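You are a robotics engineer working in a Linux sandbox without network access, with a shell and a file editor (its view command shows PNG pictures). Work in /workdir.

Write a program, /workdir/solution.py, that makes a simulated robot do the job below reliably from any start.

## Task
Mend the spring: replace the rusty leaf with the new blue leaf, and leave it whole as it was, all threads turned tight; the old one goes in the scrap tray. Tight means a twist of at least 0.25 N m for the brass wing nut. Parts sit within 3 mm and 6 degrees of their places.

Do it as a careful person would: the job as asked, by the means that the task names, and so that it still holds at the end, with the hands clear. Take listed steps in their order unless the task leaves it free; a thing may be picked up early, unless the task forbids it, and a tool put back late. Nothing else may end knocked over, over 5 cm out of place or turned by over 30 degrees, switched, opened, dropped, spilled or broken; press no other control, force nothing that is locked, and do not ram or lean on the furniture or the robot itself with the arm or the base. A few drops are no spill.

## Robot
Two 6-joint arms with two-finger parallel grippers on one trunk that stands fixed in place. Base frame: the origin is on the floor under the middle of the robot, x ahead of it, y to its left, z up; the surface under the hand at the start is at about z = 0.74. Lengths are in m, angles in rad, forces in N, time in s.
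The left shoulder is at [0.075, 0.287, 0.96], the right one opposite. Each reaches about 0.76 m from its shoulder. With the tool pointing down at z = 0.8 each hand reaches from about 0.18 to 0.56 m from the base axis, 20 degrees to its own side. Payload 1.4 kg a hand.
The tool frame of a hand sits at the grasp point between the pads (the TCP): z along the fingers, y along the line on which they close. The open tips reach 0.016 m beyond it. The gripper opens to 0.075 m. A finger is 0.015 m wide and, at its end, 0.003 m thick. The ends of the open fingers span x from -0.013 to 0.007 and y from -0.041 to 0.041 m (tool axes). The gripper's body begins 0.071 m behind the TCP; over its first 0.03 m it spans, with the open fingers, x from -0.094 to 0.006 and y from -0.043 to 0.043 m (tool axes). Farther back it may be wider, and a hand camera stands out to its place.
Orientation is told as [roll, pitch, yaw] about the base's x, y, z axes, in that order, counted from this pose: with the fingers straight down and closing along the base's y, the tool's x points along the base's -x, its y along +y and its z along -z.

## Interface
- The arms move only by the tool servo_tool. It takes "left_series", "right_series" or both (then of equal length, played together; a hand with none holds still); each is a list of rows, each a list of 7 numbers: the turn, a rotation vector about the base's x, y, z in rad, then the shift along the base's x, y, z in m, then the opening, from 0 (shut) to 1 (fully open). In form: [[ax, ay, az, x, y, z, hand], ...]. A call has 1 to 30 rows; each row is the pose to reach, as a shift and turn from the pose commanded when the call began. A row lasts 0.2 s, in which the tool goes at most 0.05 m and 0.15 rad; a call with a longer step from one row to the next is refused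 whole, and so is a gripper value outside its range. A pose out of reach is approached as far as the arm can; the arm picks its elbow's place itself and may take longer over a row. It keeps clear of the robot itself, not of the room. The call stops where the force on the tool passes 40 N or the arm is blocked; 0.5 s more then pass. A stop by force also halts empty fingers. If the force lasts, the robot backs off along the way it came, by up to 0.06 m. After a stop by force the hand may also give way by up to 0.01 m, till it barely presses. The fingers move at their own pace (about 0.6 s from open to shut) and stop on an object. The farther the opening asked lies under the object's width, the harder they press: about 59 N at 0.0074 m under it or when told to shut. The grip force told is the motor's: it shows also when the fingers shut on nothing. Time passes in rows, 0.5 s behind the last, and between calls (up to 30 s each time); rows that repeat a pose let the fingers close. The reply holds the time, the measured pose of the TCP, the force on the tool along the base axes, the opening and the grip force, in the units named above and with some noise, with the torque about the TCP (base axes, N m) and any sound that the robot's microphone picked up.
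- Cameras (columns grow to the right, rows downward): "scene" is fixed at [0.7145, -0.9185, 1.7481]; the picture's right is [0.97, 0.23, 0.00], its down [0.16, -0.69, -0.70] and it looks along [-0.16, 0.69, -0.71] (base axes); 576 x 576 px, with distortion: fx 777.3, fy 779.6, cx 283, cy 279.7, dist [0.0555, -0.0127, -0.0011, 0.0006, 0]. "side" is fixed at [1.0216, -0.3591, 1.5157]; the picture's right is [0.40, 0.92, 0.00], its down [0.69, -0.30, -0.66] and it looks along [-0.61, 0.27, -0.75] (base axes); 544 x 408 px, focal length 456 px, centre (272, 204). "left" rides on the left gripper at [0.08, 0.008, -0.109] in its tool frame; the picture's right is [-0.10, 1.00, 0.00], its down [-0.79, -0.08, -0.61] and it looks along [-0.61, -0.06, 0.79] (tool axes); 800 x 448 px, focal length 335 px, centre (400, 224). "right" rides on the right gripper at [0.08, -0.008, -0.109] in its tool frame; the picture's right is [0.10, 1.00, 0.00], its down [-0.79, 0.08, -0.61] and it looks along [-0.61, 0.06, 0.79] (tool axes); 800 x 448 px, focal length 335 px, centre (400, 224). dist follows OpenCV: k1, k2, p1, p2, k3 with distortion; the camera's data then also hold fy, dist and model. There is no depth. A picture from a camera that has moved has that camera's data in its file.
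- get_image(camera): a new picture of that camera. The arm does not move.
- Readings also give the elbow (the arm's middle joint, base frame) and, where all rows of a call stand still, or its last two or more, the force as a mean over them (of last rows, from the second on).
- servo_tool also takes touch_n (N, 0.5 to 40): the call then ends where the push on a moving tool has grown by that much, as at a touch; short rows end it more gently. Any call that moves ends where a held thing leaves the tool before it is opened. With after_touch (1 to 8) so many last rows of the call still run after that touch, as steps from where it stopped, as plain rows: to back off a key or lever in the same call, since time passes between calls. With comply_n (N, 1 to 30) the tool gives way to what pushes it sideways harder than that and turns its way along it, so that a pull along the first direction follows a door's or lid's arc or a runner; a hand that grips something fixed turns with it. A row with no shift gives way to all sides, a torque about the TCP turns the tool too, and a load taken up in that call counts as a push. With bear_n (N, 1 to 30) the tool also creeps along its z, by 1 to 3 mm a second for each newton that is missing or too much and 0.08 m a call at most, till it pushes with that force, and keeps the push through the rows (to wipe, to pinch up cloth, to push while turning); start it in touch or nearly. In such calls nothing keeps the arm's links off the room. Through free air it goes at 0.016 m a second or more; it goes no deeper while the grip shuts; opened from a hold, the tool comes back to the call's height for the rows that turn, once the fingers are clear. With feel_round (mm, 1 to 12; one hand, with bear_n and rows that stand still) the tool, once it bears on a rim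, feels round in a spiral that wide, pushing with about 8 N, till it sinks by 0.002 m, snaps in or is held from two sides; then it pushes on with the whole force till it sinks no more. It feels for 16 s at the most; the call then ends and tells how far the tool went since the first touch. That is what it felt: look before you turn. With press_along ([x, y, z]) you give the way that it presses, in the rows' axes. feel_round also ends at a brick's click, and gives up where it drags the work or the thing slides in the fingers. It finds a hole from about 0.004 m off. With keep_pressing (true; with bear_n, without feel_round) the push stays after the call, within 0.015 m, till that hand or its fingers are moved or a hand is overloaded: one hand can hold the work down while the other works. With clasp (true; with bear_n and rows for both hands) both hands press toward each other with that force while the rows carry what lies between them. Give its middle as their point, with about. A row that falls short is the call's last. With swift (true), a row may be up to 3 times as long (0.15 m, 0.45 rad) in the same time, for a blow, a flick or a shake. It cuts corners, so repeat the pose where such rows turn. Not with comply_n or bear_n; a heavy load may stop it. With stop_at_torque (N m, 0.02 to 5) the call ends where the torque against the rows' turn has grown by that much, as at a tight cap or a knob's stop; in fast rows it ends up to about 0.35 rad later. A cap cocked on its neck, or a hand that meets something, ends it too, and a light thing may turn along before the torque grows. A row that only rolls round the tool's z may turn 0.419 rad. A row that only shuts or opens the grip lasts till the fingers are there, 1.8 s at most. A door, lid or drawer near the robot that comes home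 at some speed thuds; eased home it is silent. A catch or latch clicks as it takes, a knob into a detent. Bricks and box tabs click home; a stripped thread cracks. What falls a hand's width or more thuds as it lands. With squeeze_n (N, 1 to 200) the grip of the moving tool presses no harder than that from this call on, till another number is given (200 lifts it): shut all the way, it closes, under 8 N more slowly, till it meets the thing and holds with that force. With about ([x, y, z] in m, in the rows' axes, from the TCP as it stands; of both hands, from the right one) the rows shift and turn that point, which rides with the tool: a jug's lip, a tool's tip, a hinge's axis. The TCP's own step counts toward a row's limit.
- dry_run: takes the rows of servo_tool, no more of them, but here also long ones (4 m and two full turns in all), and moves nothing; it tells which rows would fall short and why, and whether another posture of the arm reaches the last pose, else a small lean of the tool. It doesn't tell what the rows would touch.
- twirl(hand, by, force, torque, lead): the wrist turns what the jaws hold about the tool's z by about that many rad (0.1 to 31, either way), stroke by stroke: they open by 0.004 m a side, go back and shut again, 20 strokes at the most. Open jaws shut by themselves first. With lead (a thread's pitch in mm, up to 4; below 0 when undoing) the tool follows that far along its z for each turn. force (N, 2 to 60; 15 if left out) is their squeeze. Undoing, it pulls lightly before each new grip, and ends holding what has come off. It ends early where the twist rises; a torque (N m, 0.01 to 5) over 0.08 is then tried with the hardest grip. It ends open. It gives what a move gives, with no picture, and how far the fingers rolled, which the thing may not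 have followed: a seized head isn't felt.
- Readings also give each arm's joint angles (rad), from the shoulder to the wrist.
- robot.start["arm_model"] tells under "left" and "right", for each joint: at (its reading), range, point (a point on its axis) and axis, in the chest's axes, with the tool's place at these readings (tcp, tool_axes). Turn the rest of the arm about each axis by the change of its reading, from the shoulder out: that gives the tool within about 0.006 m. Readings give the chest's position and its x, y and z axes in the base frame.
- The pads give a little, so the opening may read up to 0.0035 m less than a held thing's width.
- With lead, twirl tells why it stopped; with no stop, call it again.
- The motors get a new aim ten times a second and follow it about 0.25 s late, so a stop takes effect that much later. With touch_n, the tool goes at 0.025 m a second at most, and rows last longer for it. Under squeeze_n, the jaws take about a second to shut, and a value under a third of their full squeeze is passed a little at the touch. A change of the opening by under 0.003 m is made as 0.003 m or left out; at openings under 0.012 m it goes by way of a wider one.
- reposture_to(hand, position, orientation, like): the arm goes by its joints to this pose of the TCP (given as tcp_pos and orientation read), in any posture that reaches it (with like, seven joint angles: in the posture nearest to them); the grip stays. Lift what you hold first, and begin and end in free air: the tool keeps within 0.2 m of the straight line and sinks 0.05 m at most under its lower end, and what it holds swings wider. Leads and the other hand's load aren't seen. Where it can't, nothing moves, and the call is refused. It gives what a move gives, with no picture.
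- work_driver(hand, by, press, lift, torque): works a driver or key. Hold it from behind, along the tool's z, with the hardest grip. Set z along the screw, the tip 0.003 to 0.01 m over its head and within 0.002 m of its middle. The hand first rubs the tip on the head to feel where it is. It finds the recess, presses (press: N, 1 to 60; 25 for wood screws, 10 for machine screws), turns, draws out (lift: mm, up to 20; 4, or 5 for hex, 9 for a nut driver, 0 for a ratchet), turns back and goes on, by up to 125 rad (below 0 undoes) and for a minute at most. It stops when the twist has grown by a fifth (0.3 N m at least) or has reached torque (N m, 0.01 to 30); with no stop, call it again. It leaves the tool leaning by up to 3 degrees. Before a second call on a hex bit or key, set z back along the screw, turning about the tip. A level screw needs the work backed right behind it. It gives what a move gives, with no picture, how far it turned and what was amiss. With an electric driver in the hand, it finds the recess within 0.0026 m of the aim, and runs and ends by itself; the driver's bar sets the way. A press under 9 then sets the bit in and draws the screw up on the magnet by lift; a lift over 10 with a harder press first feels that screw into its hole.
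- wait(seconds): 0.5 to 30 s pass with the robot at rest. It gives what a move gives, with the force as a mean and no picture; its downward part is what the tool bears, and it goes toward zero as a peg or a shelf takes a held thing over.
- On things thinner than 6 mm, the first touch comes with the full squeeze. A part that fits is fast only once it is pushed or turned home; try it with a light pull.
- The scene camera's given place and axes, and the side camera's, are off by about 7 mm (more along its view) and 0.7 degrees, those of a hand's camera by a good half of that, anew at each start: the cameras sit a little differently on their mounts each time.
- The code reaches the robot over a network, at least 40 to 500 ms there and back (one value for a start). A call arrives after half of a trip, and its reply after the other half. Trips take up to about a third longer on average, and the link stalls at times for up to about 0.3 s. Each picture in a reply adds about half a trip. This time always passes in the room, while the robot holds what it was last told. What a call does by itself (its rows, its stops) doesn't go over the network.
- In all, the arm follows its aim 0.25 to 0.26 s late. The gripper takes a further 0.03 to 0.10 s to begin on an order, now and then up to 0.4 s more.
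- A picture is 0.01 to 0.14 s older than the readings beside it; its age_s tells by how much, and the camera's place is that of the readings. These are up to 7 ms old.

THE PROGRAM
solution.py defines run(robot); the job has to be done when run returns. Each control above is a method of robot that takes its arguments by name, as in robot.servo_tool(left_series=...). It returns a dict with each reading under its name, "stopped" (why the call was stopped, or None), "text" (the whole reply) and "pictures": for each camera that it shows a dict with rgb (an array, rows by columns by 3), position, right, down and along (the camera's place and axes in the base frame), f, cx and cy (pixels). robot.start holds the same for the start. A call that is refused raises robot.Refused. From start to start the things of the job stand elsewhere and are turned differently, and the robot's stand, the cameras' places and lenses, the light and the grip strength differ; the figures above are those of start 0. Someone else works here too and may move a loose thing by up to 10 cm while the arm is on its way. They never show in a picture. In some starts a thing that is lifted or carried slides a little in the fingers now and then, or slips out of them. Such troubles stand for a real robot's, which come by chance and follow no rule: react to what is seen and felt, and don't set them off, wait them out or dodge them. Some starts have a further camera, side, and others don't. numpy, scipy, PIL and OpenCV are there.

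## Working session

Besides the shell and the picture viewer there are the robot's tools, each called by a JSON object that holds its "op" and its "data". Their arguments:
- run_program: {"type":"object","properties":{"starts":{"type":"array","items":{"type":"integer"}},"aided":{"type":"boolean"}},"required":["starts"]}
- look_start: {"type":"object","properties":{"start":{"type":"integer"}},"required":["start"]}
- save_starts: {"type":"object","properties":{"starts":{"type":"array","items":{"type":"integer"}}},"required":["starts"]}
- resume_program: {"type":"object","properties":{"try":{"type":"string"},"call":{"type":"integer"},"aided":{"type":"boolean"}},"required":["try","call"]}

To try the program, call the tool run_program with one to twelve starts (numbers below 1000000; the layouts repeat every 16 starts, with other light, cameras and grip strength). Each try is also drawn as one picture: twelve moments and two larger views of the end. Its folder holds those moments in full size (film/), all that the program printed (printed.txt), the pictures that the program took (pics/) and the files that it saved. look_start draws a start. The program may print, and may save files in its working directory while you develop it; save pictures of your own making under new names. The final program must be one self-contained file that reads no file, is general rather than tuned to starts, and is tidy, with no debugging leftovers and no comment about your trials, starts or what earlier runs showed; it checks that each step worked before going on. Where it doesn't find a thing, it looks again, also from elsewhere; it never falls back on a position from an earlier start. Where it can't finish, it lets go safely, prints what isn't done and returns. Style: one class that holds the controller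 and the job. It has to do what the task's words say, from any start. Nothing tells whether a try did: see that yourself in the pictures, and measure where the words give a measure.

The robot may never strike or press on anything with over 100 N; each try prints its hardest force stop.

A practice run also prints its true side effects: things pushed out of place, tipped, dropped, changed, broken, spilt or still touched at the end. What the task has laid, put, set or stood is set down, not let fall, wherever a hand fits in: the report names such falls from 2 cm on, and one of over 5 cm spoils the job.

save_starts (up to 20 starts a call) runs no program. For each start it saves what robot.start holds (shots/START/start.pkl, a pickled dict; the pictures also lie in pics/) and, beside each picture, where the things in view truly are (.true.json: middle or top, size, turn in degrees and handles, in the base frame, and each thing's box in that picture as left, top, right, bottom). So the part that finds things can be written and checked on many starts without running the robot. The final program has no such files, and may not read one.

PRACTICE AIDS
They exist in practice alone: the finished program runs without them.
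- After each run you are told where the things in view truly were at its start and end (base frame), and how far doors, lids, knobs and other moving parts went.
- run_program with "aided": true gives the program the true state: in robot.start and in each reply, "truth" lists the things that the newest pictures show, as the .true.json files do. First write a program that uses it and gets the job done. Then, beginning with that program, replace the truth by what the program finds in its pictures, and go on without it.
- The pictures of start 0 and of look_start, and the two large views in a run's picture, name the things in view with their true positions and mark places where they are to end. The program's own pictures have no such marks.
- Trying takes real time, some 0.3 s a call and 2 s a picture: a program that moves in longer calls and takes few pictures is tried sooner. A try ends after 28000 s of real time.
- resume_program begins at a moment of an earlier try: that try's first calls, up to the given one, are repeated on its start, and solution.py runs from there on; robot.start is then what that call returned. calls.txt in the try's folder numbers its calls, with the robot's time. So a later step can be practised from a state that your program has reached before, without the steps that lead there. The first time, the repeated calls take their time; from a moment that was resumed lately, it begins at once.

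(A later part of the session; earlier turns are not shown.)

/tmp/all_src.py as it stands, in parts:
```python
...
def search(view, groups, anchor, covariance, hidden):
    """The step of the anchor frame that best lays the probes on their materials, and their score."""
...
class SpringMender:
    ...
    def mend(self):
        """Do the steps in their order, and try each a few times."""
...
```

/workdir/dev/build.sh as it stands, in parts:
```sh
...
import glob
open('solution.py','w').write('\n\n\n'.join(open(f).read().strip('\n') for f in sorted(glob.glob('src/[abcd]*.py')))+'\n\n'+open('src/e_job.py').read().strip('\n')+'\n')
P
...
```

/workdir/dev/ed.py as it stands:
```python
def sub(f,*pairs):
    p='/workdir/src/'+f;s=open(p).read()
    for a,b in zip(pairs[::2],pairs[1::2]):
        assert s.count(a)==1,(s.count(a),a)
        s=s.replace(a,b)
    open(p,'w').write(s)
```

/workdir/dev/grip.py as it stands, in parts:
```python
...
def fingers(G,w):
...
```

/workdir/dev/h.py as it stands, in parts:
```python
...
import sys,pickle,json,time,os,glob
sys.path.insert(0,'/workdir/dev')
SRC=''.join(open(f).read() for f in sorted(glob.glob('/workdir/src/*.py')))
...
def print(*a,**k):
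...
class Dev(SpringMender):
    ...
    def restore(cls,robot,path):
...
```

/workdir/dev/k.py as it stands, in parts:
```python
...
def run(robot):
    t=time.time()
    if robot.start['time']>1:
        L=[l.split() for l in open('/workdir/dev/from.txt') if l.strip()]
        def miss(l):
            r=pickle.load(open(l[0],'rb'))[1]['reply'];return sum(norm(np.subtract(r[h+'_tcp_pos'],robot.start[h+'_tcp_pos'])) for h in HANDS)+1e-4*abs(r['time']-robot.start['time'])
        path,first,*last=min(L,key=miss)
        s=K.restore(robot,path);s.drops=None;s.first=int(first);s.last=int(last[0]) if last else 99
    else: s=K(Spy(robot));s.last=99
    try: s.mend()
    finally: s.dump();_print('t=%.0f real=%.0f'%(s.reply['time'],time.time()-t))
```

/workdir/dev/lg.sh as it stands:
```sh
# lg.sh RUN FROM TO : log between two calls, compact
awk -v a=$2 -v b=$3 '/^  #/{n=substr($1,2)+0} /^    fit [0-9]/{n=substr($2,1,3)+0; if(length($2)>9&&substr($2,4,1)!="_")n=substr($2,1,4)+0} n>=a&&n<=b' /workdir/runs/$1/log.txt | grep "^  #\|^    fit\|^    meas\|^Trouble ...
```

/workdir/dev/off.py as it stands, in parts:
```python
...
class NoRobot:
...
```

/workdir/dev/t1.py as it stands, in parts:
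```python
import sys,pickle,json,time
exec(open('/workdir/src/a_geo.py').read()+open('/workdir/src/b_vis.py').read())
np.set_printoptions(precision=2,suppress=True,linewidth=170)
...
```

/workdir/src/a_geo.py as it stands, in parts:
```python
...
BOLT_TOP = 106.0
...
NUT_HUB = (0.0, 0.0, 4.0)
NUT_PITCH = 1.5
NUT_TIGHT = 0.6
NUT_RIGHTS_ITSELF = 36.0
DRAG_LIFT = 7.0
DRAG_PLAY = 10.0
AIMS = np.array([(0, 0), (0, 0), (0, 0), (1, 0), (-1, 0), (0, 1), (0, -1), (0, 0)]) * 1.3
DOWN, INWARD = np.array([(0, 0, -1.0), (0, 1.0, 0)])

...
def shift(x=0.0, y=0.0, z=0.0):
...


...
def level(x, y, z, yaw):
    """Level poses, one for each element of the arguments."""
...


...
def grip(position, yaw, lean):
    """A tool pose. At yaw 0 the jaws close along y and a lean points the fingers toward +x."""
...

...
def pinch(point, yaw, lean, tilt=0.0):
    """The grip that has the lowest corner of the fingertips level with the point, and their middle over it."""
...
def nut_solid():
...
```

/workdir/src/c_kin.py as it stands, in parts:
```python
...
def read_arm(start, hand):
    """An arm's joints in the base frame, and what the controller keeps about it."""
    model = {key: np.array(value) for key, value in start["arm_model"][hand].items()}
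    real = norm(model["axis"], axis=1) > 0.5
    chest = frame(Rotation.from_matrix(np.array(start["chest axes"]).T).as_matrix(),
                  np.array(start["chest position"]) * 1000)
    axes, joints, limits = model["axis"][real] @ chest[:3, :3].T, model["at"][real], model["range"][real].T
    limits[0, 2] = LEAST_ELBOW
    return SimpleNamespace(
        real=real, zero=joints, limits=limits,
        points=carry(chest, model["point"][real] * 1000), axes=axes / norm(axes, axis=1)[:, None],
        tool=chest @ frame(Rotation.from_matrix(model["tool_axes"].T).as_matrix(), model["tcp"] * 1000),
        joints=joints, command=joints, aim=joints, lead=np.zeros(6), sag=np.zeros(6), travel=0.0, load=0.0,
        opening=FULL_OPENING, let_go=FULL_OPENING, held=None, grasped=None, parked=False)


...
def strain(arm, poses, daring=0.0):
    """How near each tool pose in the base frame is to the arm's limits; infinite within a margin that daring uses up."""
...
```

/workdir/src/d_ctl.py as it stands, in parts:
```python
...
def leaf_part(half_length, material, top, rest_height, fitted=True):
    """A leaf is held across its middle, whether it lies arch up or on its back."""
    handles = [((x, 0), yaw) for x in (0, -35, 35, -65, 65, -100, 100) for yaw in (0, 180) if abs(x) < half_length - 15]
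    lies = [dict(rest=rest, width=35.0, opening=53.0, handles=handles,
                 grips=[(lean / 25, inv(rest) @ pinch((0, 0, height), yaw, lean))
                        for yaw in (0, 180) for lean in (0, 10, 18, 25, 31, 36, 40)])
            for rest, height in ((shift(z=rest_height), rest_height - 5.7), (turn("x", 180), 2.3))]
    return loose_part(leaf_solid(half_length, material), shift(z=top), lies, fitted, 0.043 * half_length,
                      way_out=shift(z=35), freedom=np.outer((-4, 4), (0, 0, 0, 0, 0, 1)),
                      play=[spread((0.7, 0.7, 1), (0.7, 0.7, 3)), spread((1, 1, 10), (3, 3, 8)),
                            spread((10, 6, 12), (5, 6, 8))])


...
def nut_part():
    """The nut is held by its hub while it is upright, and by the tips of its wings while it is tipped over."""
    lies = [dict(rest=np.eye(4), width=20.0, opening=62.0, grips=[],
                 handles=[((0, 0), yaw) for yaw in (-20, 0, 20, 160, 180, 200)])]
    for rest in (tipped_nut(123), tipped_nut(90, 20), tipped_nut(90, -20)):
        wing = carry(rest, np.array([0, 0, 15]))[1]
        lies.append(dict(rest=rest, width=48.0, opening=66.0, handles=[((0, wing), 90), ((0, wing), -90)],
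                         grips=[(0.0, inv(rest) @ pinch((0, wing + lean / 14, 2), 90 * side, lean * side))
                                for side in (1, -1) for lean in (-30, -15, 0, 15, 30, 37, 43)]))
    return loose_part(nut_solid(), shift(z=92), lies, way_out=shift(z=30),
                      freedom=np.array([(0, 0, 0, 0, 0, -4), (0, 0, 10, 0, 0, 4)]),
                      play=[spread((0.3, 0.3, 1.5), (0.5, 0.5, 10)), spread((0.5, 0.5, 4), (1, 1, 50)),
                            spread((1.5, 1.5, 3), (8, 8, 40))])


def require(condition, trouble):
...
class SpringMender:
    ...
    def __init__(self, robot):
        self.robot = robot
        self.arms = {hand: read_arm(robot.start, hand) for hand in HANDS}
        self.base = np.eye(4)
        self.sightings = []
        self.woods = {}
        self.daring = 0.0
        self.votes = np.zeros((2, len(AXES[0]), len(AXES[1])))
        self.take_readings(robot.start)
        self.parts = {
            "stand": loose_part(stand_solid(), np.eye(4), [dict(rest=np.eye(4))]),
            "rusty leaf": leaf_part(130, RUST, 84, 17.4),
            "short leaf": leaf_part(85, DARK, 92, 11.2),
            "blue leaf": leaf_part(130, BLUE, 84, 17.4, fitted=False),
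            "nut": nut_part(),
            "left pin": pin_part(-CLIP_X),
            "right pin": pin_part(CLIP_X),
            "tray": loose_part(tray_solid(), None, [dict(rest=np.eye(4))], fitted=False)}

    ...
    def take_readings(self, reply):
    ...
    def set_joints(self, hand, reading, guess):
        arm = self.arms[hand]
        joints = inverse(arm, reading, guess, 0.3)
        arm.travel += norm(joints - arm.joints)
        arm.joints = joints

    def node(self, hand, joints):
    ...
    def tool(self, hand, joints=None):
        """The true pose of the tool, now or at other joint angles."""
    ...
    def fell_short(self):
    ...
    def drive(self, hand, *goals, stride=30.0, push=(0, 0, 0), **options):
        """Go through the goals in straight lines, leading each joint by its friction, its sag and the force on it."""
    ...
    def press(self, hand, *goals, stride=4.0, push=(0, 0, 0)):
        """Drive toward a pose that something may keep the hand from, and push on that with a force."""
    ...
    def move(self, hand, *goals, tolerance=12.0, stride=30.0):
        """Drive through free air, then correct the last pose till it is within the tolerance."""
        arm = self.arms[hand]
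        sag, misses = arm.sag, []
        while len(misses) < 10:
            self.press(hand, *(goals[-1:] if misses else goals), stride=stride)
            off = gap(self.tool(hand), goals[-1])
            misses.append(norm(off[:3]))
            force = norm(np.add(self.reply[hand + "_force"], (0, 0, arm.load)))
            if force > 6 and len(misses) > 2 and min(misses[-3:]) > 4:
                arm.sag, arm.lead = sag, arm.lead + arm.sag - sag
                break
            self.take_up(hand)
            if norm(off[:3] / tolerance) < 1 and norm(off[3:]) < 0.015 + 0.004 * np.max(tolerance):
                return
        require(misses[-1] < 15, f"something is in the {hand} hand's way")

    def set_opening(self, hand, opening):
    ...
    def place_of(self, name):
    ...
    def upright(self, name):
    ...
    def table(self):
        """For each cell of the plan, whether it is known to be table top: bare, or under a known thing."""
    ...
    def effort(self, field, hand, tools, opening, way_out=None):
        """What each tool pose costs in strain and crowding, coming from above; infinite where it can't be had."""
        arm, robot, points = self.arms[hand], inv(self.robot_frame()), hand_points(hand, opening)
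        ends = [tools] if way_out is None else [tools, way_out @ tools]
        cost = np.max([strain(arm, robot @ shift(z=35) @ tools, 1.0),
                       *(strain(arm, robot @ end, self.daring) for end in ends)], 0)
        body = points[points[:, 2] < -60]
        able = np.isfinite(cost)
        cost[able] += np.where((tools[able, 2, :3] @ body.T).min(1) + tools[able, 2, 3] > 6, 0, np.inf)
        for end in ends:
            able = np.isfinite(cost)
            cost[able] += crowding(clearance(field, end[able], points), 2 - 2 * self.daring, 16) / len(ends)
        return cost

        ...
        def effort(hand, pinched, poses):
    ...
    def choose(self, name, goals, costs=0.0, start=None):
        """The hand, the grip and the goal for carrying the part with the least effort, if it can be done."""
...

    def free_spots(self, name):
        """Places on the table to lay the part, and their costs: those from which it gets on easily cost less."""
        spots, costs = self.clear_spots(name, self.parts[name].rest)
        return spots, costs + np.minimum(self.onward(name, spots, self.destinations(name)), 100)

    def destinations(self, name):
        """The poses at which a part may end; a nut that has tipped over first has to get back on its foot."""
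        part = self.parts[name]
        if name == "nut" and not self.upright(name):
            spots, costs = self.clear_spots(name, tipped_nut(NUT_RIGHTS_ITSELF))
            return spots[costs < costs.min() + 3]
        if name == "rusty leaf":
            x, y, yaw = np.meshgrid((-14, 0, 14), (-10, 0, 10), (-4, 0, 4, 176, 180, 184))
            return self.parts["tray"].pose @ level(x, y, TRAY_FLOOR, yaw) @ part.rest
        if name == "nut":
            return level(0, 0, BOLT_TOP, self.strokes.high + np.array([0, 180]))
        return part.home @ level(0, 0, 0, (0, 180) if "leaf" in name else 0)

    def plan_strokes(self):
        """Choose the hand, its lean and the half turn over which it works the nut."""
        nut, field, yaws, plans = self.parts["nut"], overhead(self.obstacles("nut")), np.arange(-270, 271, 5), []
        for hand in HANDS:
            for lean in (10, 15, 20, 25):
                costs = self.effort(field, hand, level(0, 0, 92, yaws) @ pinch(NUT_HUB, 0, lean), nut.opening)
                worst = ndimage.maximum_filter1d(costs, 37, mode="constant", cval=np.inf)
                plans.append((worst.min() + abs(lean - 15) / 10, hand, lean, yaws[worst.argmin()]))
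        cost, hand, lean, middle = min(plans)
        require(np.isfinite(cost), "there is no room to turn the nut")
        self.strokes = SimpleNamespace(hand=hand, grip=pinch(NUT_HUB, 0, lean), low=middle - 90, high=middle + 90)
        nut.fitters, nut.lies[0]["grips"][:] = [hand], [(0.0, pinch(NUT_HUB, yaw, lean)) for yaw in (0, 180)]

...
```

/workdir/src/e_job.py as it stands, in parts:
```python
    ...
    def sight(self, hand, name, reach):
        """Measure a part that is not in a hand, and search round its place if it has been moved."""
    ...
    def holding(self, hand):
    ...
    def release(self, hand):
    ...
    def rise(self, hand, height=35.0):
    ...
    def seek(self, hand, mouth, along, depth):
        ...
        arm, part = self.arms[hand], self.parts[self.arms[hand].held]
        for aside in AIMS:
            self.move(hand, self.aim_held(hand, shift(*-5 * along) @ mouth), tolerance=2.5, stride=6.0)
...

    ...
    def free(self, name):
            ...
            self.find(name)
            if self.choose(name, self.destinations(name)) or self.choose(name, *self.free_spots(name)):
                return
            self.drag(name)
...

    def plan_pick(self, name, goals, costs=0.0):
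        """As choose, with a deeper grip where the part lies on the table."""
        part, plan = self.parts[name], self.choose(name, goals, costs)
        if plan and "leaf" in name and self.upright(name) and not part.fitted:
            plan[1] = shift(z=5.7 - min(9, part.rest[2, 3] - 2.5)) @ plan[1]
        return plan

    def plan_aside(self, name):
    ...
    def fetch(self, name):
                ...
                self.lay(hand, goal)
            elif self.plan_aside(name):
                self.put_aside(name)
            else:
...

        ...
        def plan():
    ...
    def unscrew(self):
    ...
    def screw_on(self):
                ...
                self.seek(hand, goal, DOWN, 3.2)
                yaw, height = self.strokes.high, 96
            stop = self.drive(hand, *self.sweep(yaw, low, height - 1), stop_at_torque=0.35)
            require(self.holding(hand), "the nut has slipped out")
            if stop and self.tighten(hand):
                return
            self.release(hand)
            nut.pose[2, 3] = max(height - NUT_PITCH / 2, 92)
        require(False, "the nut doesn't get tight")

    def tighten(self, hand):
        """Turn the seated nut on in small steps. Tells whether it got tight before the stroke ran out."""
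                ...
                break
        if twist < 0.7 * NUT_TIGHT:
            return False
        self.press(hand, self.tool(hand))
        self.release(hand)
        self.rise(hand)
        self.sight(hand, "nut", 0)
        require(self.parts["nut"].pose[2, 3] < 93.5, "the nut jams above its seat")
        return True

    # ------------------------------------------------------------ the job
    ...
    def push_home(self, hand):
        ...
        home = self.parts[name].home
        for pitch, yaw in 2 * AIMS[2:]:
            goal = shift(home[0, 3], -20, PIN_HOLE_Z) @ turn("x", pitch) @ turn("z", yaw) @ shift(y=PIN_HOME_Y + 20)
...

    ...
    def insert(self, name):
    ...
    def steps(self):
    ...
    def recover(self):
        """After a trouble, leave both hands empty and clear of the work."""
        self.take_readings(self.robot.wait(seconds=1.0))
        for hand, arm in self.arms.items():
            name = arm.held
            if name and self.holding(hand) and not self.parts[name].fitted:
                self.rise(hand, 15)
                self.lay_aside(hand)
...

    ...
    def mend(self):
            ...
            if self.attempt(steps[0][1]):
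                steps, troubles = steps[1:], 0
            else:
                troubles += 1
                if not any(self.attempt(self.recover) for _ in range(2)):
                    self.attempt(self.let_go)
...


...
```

View /workdir/view/a.png

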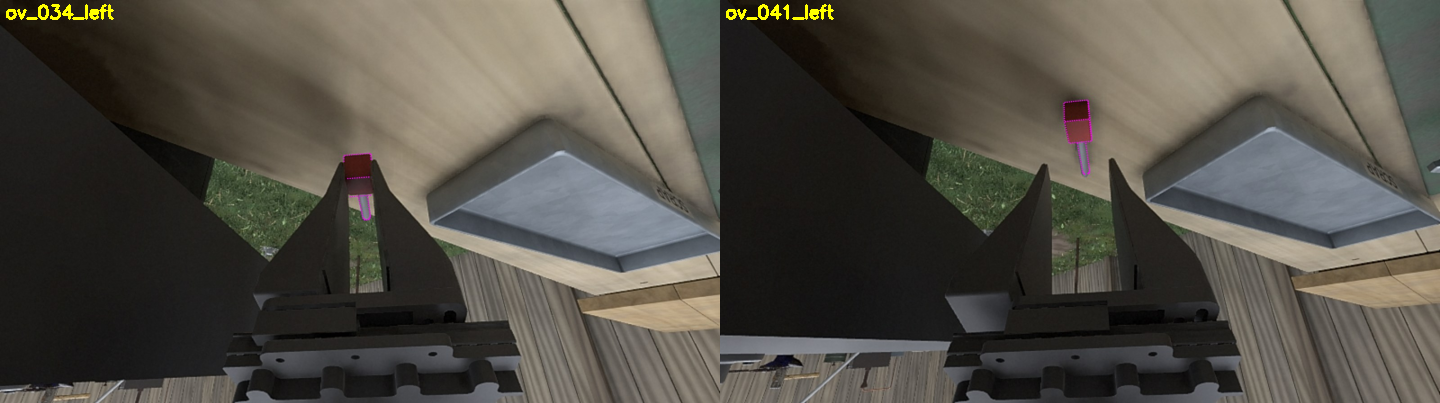

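```bash
cd /workdir; cat > /tmp/e1.py <<'P'
import sys; sys.path.insert(0,'/workdir/dev')
from ed import *
sub('a_geo.py','''NUT_PITCH = 1.5
''','''NUT_PITCH = 1.5
NUT_MIDWAY = 96.0
''','''AIMS = np.array([(0, 0), (0, 0), (0, 0), (1, 0), (-1, 0), (0, 1), (0, -1), (0, 0)]) * 1.3
''','''LEAF_BITE = 5.7
AIMS = np.array([(0, 0), (1, 0), (-1, 0), (0, 1), (0, -1)]) * 1.3
''')
sub('c_kin.py','held=None, grasped=None, parked=False)','held=None, grasped=None, parked=False, setbacks=[])')
sub('d_ctl.py','(shift(z=rest_height), rest_height - 5.7)','(shift(z=rest_height), rest_height - LEAF_BITE)',
'''        self.daring = 0.0
''','''        self.daring = 0.0
        self.bite = LEAF_BITE - 0.3
''',
'''            force = norm(np.add(self.reply[hand + "_force"], (0, 0, arm.load)))
            if force > 6 and len(misses) > 2 and min(misses[-3:]) > 4:''',
'''            hindered = self.fell_short() or norm(np.add(self.reply[hand + "_force"], (0, 0, arm.load))) > 6
            if hindered and len(misses) > 2 and min(misses[-3:]) > 4:''',
'''        cost = np.max([strain(arm, robot @ shift(z=35) @ tools, 1.0),
                       *(strain(arm, robot @ end, self.daring) for end in ends)], 0)
''','''        cost = np.max([strain(arm, robot @ shift(z=35) @ tools, 1 + self.daring),
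                       *(strain(arm, robot @ end, self.daring) for end in ends)], 0)
        for pose in arm.setbacks:
            apart = (tools - pose)[:, :3] * [(100, 100, 100, 1), (100, 100, 100, 1), (100, 100, 100, 0.3)]
            cost += 5 * np.exp(-(apart ** 2).sum((1, 2)) / 50 ** 2)
''',
'''    def free_spots(self, name):
        """Places on the table to lay the part, and their costs: those from which it gets on easily cost less."""''',
'''    def free_spots(self, name, dead_end=100):
        """Places on the table to lay the part, and their costs: those from which it gets on easily cost less."""''',
'self.destinations(name)), 100)','self.destinations(name)), dead_end)',
'return level(0, 0, BOLT_TOP, self.strokes.high','return level(0, 0, NUT_MIDWAY, self.strokes.high',
'''                costs = self.effort(field, hand, level(0, 0, 92, yaws) @ pinch(NUT_HUB, 0, lean), nut.opening)
''','''                tools = level(0, 0, NUT_MIDWAY, yaws) @ pinch(NUT_HUB, 0, lean)
                costs = self.effort(field, hand, tools, nut.opening, shift(z=20))
''','''nut_solid(), shift(z=92), lies, way_out=shift(z=30),''','''nut_solid(), shift(z=92), lies, way_out=shift(z=20),''')
sub('e_job.py','''        arm = self.arms[hand]
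        part = self.parts[arm.held]
        part.pose, arm.held, arm.load = self.place_of(arm.held), None, 0.0
        self.set_opening(hand, arm.let_go)
''','''        """Stop pushing, and open the fingers."""
        arm = self.arms[hand]
        part = self.parts[arm.held]
        part.pose, arm.held, arm.load = self.place_of(arm.held), None, 0.0
        self.drive(hand, self.tool(hand))
        self.set_opening(hand, arm.let_go)
''',
'''        arm = self.arms[hand]
        part = self.parts[arm.held]
        arm.load = part.weight
        self.move(hand, (part.way_out if part.fitted else shift(z=35)) @ self.tool(hand), stride=5.0)
''','''        arm, start = self.arms[hand], self.tool(hand)
        part = self.parts[arm.held]
        arm.load = part.weight
        if part.fitted and "leaf" in arm.held and self.bite > 3:
            self.press(hand, shift(z=22) @ start)
            if -self.reply[hand + "_force"][2] > part.weight + 5.5:
                arm.load, self.bite = 0.0, self.bite - 1.3
                self.press(hand, start)
                raise RuntimeError("the fingers have caught the leaf below too")
        self.move(hand, (part.way_out if part.fitted else shift(z=35)) @ start, stride=5.0)
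''',
'for aside in AIMS:','for aside in (AIMS[0], AIMS[0], *AIMS, *2.2 * AIMS[1:3]):',
'for pitch, yaw in 2 * AIMS[2:]:','for pitch, yaw in (*2 * AIMS, AIMS[0]):',
'''self.choose(name, *self.free_spots(name)):
                return''','''self.choose(name, *self.free_spots(name, np.inf)):
                return''',
'''        """As choose, with a deeper grip where the part lies on the table."""''','''        """As choose. The fingers reach only part way down a leaf that is on the spring, and deeper on a loose one."""''',
'''        if plan and "leaf" in name and self.upright(name) and not part.fitted:
            plan[1] = shift(z=5.7 - min(9, part.rest[2, 3] - 2.5)) @ plan[1]
''','''        if plan and "leaf" in name and self.upright(name):
            plan[1] = shift(z=LEAF_BITE - (self.bite if part.fitted else min(9, part.rest[2, 3] - 2.5))) @ plan[1]
''',
'''            elif self.plan_aside(name):
''','''            elif self.choose(name, *self.free_spots(name, np.inf)):
''',
'yaw, height = self.strokes.high, 96','yaw, height = self.strokes.high, NUT_MIDWAY',
'''            if stop and self.tighten(hand):
                return
            self.release(hand)
            nut.pose[2, 3] = max(height - NUT_PITCH / 2, 92)
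''','''            tight = stop and self.tighten(hand)
            self.release(hand)
            nut.pose[2, 3] = max(height - NUT_PITCH / 2, 92)
            if tight:
                self.rise(hand)
                self.sight(hand, "nut", 0)
                if nut.pose[2, 3] < NUT_MIDWAY:
                    return
                self.unscrew()
''',
'''        if twist < 0.7 * NUT_TIGHT:
            return False
        self.press(hand, self.tool(hand))
        self.release(hand)
        self.rise(hand)
        self.sight(hand, "nut", 0)
        require(self.parts["nut"].pose[2, 3] < 93.5, "the nut jams above its seat")
        return True
''','''        return twist > 0.7 * NUT_TIGHT
''',
'''        """After a trouble, leave both hands empty and clear of the work."""
        self.take_readings(self.robot.wait(seconds=1.0))
        for hand, arm in self.arms.items():
            name = arm.held
            if name and self.holding(hand) and not self.parts[name].fitted:
''','''        """After a trouble, note where the hands were, to shun that next time, and leave them empty and clear."""
        self.take_readings(self.robot.wait(seconds=1.0))
        for hand, arm in self.arms.items():
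            name = arm.held
            arm.setbacks.append(self.tool(hand))
            if name and self.holding(hand) and not self.parts[name].fitted:
                self.parts[name].spot = None
''',
'''                steps, troubles = steps[1:], 0
''','''                steps, troubles = steps[1:], 0
                for arm in self.arms.values():
                    arm.setbacks.clear()
''')
P
python3 /tmp/e1.py; cat > /tmp/t.py <<'P'
import sys; sys.path.insert(0,'dev')
from off import *
for f in sorted(glob.glob('runs/04[04]_*/cp_2.pkl')):
    s=Dev.restore(NoRobot(),f);o=s.strokes;s.daring=0
    try:
        s.plan_strokes();n=s.strokes
        nut=s.parts['nut'];nut.fitted=False
        print(f[5:17],o.hand,o.low,round(np.degrees(np.arcsin(o.grip[0,2]))),'->',n.hand,n.low,round(np.degrees(np.arcsin(n.grip[0,2]))),bool(s.choose('nut',s.destinations('nut'),start=s.destinations('nut')[0])))
    except Exception as e: print(f,e)
P
python3 /tmp/t.py
```

```text
040_start304 left -80 15 -> left -80 15 True
040_start307 left -50 15 -> left -50 15 True
040_start308 left -55 15 -> left -55 15 True
040_start309 left -75 15 -> left -75 15 True
040_start310 left -75 15 -> left -75 15 True
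040_start311 left -65 15 -> left -65 15 True
040_start312 left -65 15 -> left -65 15 True
040_start314 left -75 15 -> left -75 15 True
040_start317 left -75 15 -> left -75 15 True
040_start318 left -75 15 -> left -75 15 True
044_start405 left -75 15 -> left -75 15 True
044_start406 left -75 15 -> left -75 15 True
044_start410 left -75 15 -> left -75 15 True
044_start411 left -50 15 -> left -50 15 True
044_start412 left -65 15 -> left -65 15 True
044_start413 left -75 15 -> left -75 15 True
044_start414 left -75 15 -> left -75 15 True
044_start415 left -75 15 -> left -75 15 True
```

```bash
cd /workdir; python3 - <<'P'
s=open('dev/k.py').read()
s=s.replace("    try: s.mend()","    exec(open('/workdir/dev/pre.txt').read())\n    try: s.mend()")
open('dev/k.py','w').write(s)
P
echo "s.bite=6.6" > dev/pre.txt; echo "/workdir/runs/044_start413/cp_5.pkl 5 7" > dev/from.txt; cat solution.py
```

```text
import sys
sys.path.insert(0,'/workdir/dev')
from k import run
```

{"op": "resume_program", "data": {"try": "044_start413", "call": 193}}

```text
start 413: the program ran to its end; ended at 561 s after 61 calls; force stops 0; side effects: none; picture: runs/045_start413/film.png
truly, at the start (base frame, m): long black leaf middle [0.47, 0.046, 0.804], turned -45.0 degrees; blue leaf middle [0.24, 0.139, 0.749], turned -52.0 degrees; short black leaf middle [0.47, 0.046, 0.826], turned -45.0 degrees; red clip pin middle [0.389, 0.118, 0.824], turned -45.0 degrees; red clip pin middle [0.542, -0.035, 0.824], turned -45.0 degrees; brass wing nut middle [0.47, 0.046, 0.844], turned -45.0 degrees; rusty leaf middle [0.47, 0.046, 0.815], turned -45.0 degrees; scrap top [0.566, -0.24, 0.744], turned -45.0 degrees; leaflet middle [0.565, 0.268, 0.873], turned -25.0 degrees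; scrap tray middle [0.566, -0.24, 0.752], turned -45.0 degrees
truly, at the end (base frame, m): long black leaf middle [0.47, 0.046, 0.804], turned -45.0 degrees; blue leaf middle [0.251, 0.074, 0.749], turned -73.0 degrees; short black leaf middle [0.516, 0.132, 0.746], turned -29.0 degrees; red clip pin middle [0.342, -0.132, 0.747], turned -135.0 degrees; red clip pin middle [0.431, -0.222, 0.747], turned -121.0 degrees; brass wing nut middle [0.339, -0.061, 0.752], turned -60.0 degrees; rusty leaf middle [0.551, -0.231, 0.753], turned 139.0 degrees; scrap top [0.566, -0.24, 0.744], turned -45.0 degrees; scrap tray middle [0.566, -0.24, 0.752], turned -45.0 degrees; leaflet middle [0.565, 0.268, 0.873], turned -25.0 degrees
5:#210 6:#254 t=561 real=86
```

```bash
cd /workdir; sh dev/lg.sh 045_start413 193 225 130 | grep -v "^fit"
```

```text
#194 l -> (-4 0 126) off [1.7 2.0 2.3] F [ 1 -1 2] w 53.5 
meas short leaf 0.76 (0.4 0.1 92.3 | -0.3 0.3 0.1) 
#196 l -> (-4 0 103) off [0.2 -0.6 0.2] F [-0 0 2] w 53.5 
#197 open left 0 -> 34.8 f 59
#198 l -> (-4 0 124) off [-0.3 0.1 -4.2] F [ 0 -1 -6] w 34.8 
#199 l -> (-4 0 137) off [-3.4 -0.8 -4.0] F [ 1 1 -5] w 34.8 
#200 l -> (-32 95 46) off [-2.3 0.5 0.5] F [ 1 -0 -2] w 34.8 
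meas short leaf 0.86 (-30.9 98.0 37.4 | 1.5 0.2 14.3) in hand (0.3 -0.1 10.2 | -179.2 -24.8 179.8)
#202 l -> (-32 95 41) off [-1.4 -0.0 -0.5] F [-8 -5 -1] w 34.8 
#203 l -> (-32 95 34) off [0.1 -0.7 1.7] F [-1 0 -2] w 34.8 
#204 l -> (-32 95 30) off [0.1 -0.3 1.1] F [ 0 1 -1] w 34.8 
#205 l -> (-32 95 25) off [-0.9 -0.4 -1.0] F [-1 -0 -1] w 34.8 
#206 l -> (-32 95 19) off [-2.7 -1.0 2.3] F [-2 -1 4] w 34.8 
#207 l -> (-35 94 21) off [-0.2 0.4 0.2] F [-0 -2 3] w 34.8 
#208 open left 53 -> 52.8 f 0
#209 l -> (-35 94 56) off [-1.3 -0.2 -1.1] F [-1 -1 -2] w 52.8 
meas short leaf 0.89 (-28.4 95.7 11.4 | 0.0 0.0 15.0) 
=== step 6 put the rusty leaf in the tray
#211 l -> (-4 0 118) off [4.2 -2.0 2.4] F [ 1 -0 1] w 52.8 
#212 l -> (-4 0 118) off [-0.7 0.3 -1.6] F [ 3 -0 -1] w 52.8 
meas rusty leaf 0.78 (-1.4 0.2 85.4 | -0.2 -0.2 -0.1) 
#214 l -> (-6 0 96) off [-0.3 -0.3 0.8] F [0 0 0] w 52.8 
#215 open left 0 -> 34.7 f 59
#216 l -> (-6 0 119) off [0.1 0.4 -3.8] F [ 0 -0 -7] w 34.7 
#217 l -> (-6 0 132) off [-3.2 -0.5 -3.5] F [ 0 -0 -8] w 34.7 
#218 l -> (-46 -107 54) off [-3.0 -0.4 0.4] F [ 0 -0 -4] w 34.7 
meas rusty leaf 0.90 (-48.5 -109.5 42.7 | -0.5 1.5 -14.6) in hand (0.7 0.3 12.4 | -179.8 -24.9 179.9)
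#220 l -> (-46 -107 48) off [-3.2 0.1 0.8] F [-0 -1 -3] w 34.7 
#221 l -> (-47 -107 43) off [-2.3 0.2 -2.0] F [-4 -1 -4] w 34.7 
#222 l -> (-46 -107 35) off [0.3 0.0 1.6] F [-1 0 -3] w 34.7 
#223 l -> (-46 -107 32) off [-0.4 -0.1 1.6] F [-0 0 -2] w 34.7 
#224 l -> (-47 -107 32) off [0.1 0.6 0.5] F [-0 0 -2] w 34.7 
#225 l -> (-46 -107 27) off [0.4 -0.6 4.8] F [0 1 8] w 34.7 
```

```bash
cd /workdir; python3 - <<'P'
import glob,re,numpy as np
for step,nm in (('step 5 ','short'),('step 6 ','rusty')):
    B=[]
    for f in sorted(glob.glob('runs/0[34]*/log.txt')):
        if '045_' in f: continue
        L=open(f).read().split('\n')
        idx=[i for i,l in enumerate(L) if l.startswith('=== '+step)]
        if not idx: continue
        for l in L[idx[0]:idx[0]+40]:
            m=re.search(r'meas %s leaf (\S+) .*in hand \((\S+) (\S+) (\S+) \| (\S+) (\S+) (\S+)\)'%nm,l)
            if m:
                x,z,lean=float(m[2]),float(m[4]),np.radians(abs(float(m[6])))
                if float(m[1])>0.5: B.append((15.6-z)*np.cos(lean)+(6.5-x)*np.sin(lean))
                break
    print(nm,len(B),np.mean(B).round(2),np.std(B).round(2),np.sort(B).round(1))
P
```

```text
Traceback (most recent call last):
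  File "<stdin>", line 13, in <module>
ValueError: could not convert string to float: 'True'
```

```bash
cd /workdir; wc -l src/*; cat dev/pre.txt dev/from.txt dev/drop.txt; cat dev/k.py
```

```text
  269 src/a_geo.py
  286 src/b_vis.py
  168 src/c_kin.py
  652 src/d_ctl.py
  454 src/e_job.py
 1829 total
s.bite=6.6
/workdir/runs/044_start413/cp_5.pkl 5 7
0 0
"""full flow with logs and a checkpoint after each step; resumes from /workdir/dev/from.txt if robot.start is not a true start"""
from h import *
from h import _print
import traceback
class K(Dev):
    first=0
    def steps(s):
        def wrap(k,title,step):
            def go():
                print('=== step',k,title);step();s.checkpoint(str(k+1));_print('%d:#%d'%(k,s.robot.n),end=' ');s.dump()
            return title,go
        return [wrap(k,*e) for k,e in enumerate(super().steps())][s.first:s.last]
    def recover(s):
        super().recover();s.checkpoint('r%d'%s.robot.n)
    drops=None
    def play(s,hand,commands,**o):
        """dev: lets go on purpose now and then, to practise the recovery"""
        arm=s.arms[hand]
        if s.drops is None:
            a=open('/workdir/dev/drop.txt').read().split();s.chance,s.drops,s.which=float(a[0]),int(a[1]),a[2:]
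            s.rng=np.random.default_rng(int(abs(s.base[0,3])*1e4)%100000+s.robot.n+int(time.time()))
        if arm.held and s.upright(arm.held) and s.drops and len(commands)>3 and (not s.which or any(w in arm.held for w in s.which)) and not o:
            P=[s.tool(hand,j)@s.parts[arm.held].pose for j in commands]
            if norm(P[-1][:3,3]-s.place_of(arm.held)[:3,3])>28 and max(p[2,3] for p in P)>32 and s.rng.random()<s.chance:
                ok=[i for i in range(1,min(len(P),14)) if P[i][2,3]>28 and not(s.parts[arm.held].fitted and 'pin' in arm.held and P[i][1,3]>-95)]
                if ok:
                    r=s.rng.choice(ok);s.drops-=1
                    stop=super().play(hand,commands[:r+1])
                    if stop: return stop
                    print('  #%d DROP'%s.robot.n,arm.held,fmt(s.place_of(arm.held)));_print('[#%d DROP %s at %s]'%(s.robot.n,arm.held,s.place_of(arm.held)[:3,3].round()),end=' ')
                    arm.opening=s.parts[arm.held].width+7;super().play(hand,commands[r:r+3]);arm.aim=arm.joints
                    return 'dropped'
        return super().play(hand,commands,**o)
    def attempt(s,action):
        def go():
            try: action()
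            except Exception as e:
                print('!! #%d'%s.robot.n,traceback.format_exc());_print('[#%d %s]'%(s.robot.n,str(e)[:90]),end=' ');raise
        return super().attempt(go)
def run(robot):
    t=time.time()
    if robot.start['time']>1:
        L=[l.split() for l in open('/workdir/dev/from.txt') if l.strip()]
        def miss(l):
            r=pickle.load(open(l[0],'rb'))[1]['reply'];return sum(norm(np.subtract(r[h+'_tcp_pos'],robot.start[h+'_tcp_pos'])) for h in HANDS)+1e-4*abs(r['time']-robot.start['time'])
        path,first,*last=min(L,key=miss)
        s=K.restore(robot,path);s.drops=None;s.first=int(first);s.last=int(last[0]) if last else 99
    else: s=K(Spy(robot));s.last=99
    exec(open('/workdir/dev/pre.txt').read())
    try: s.mend()
    finally: s.dump();_print('t=%.0f real=%.0f'%(s.reply['time'],time.time()-t))
```

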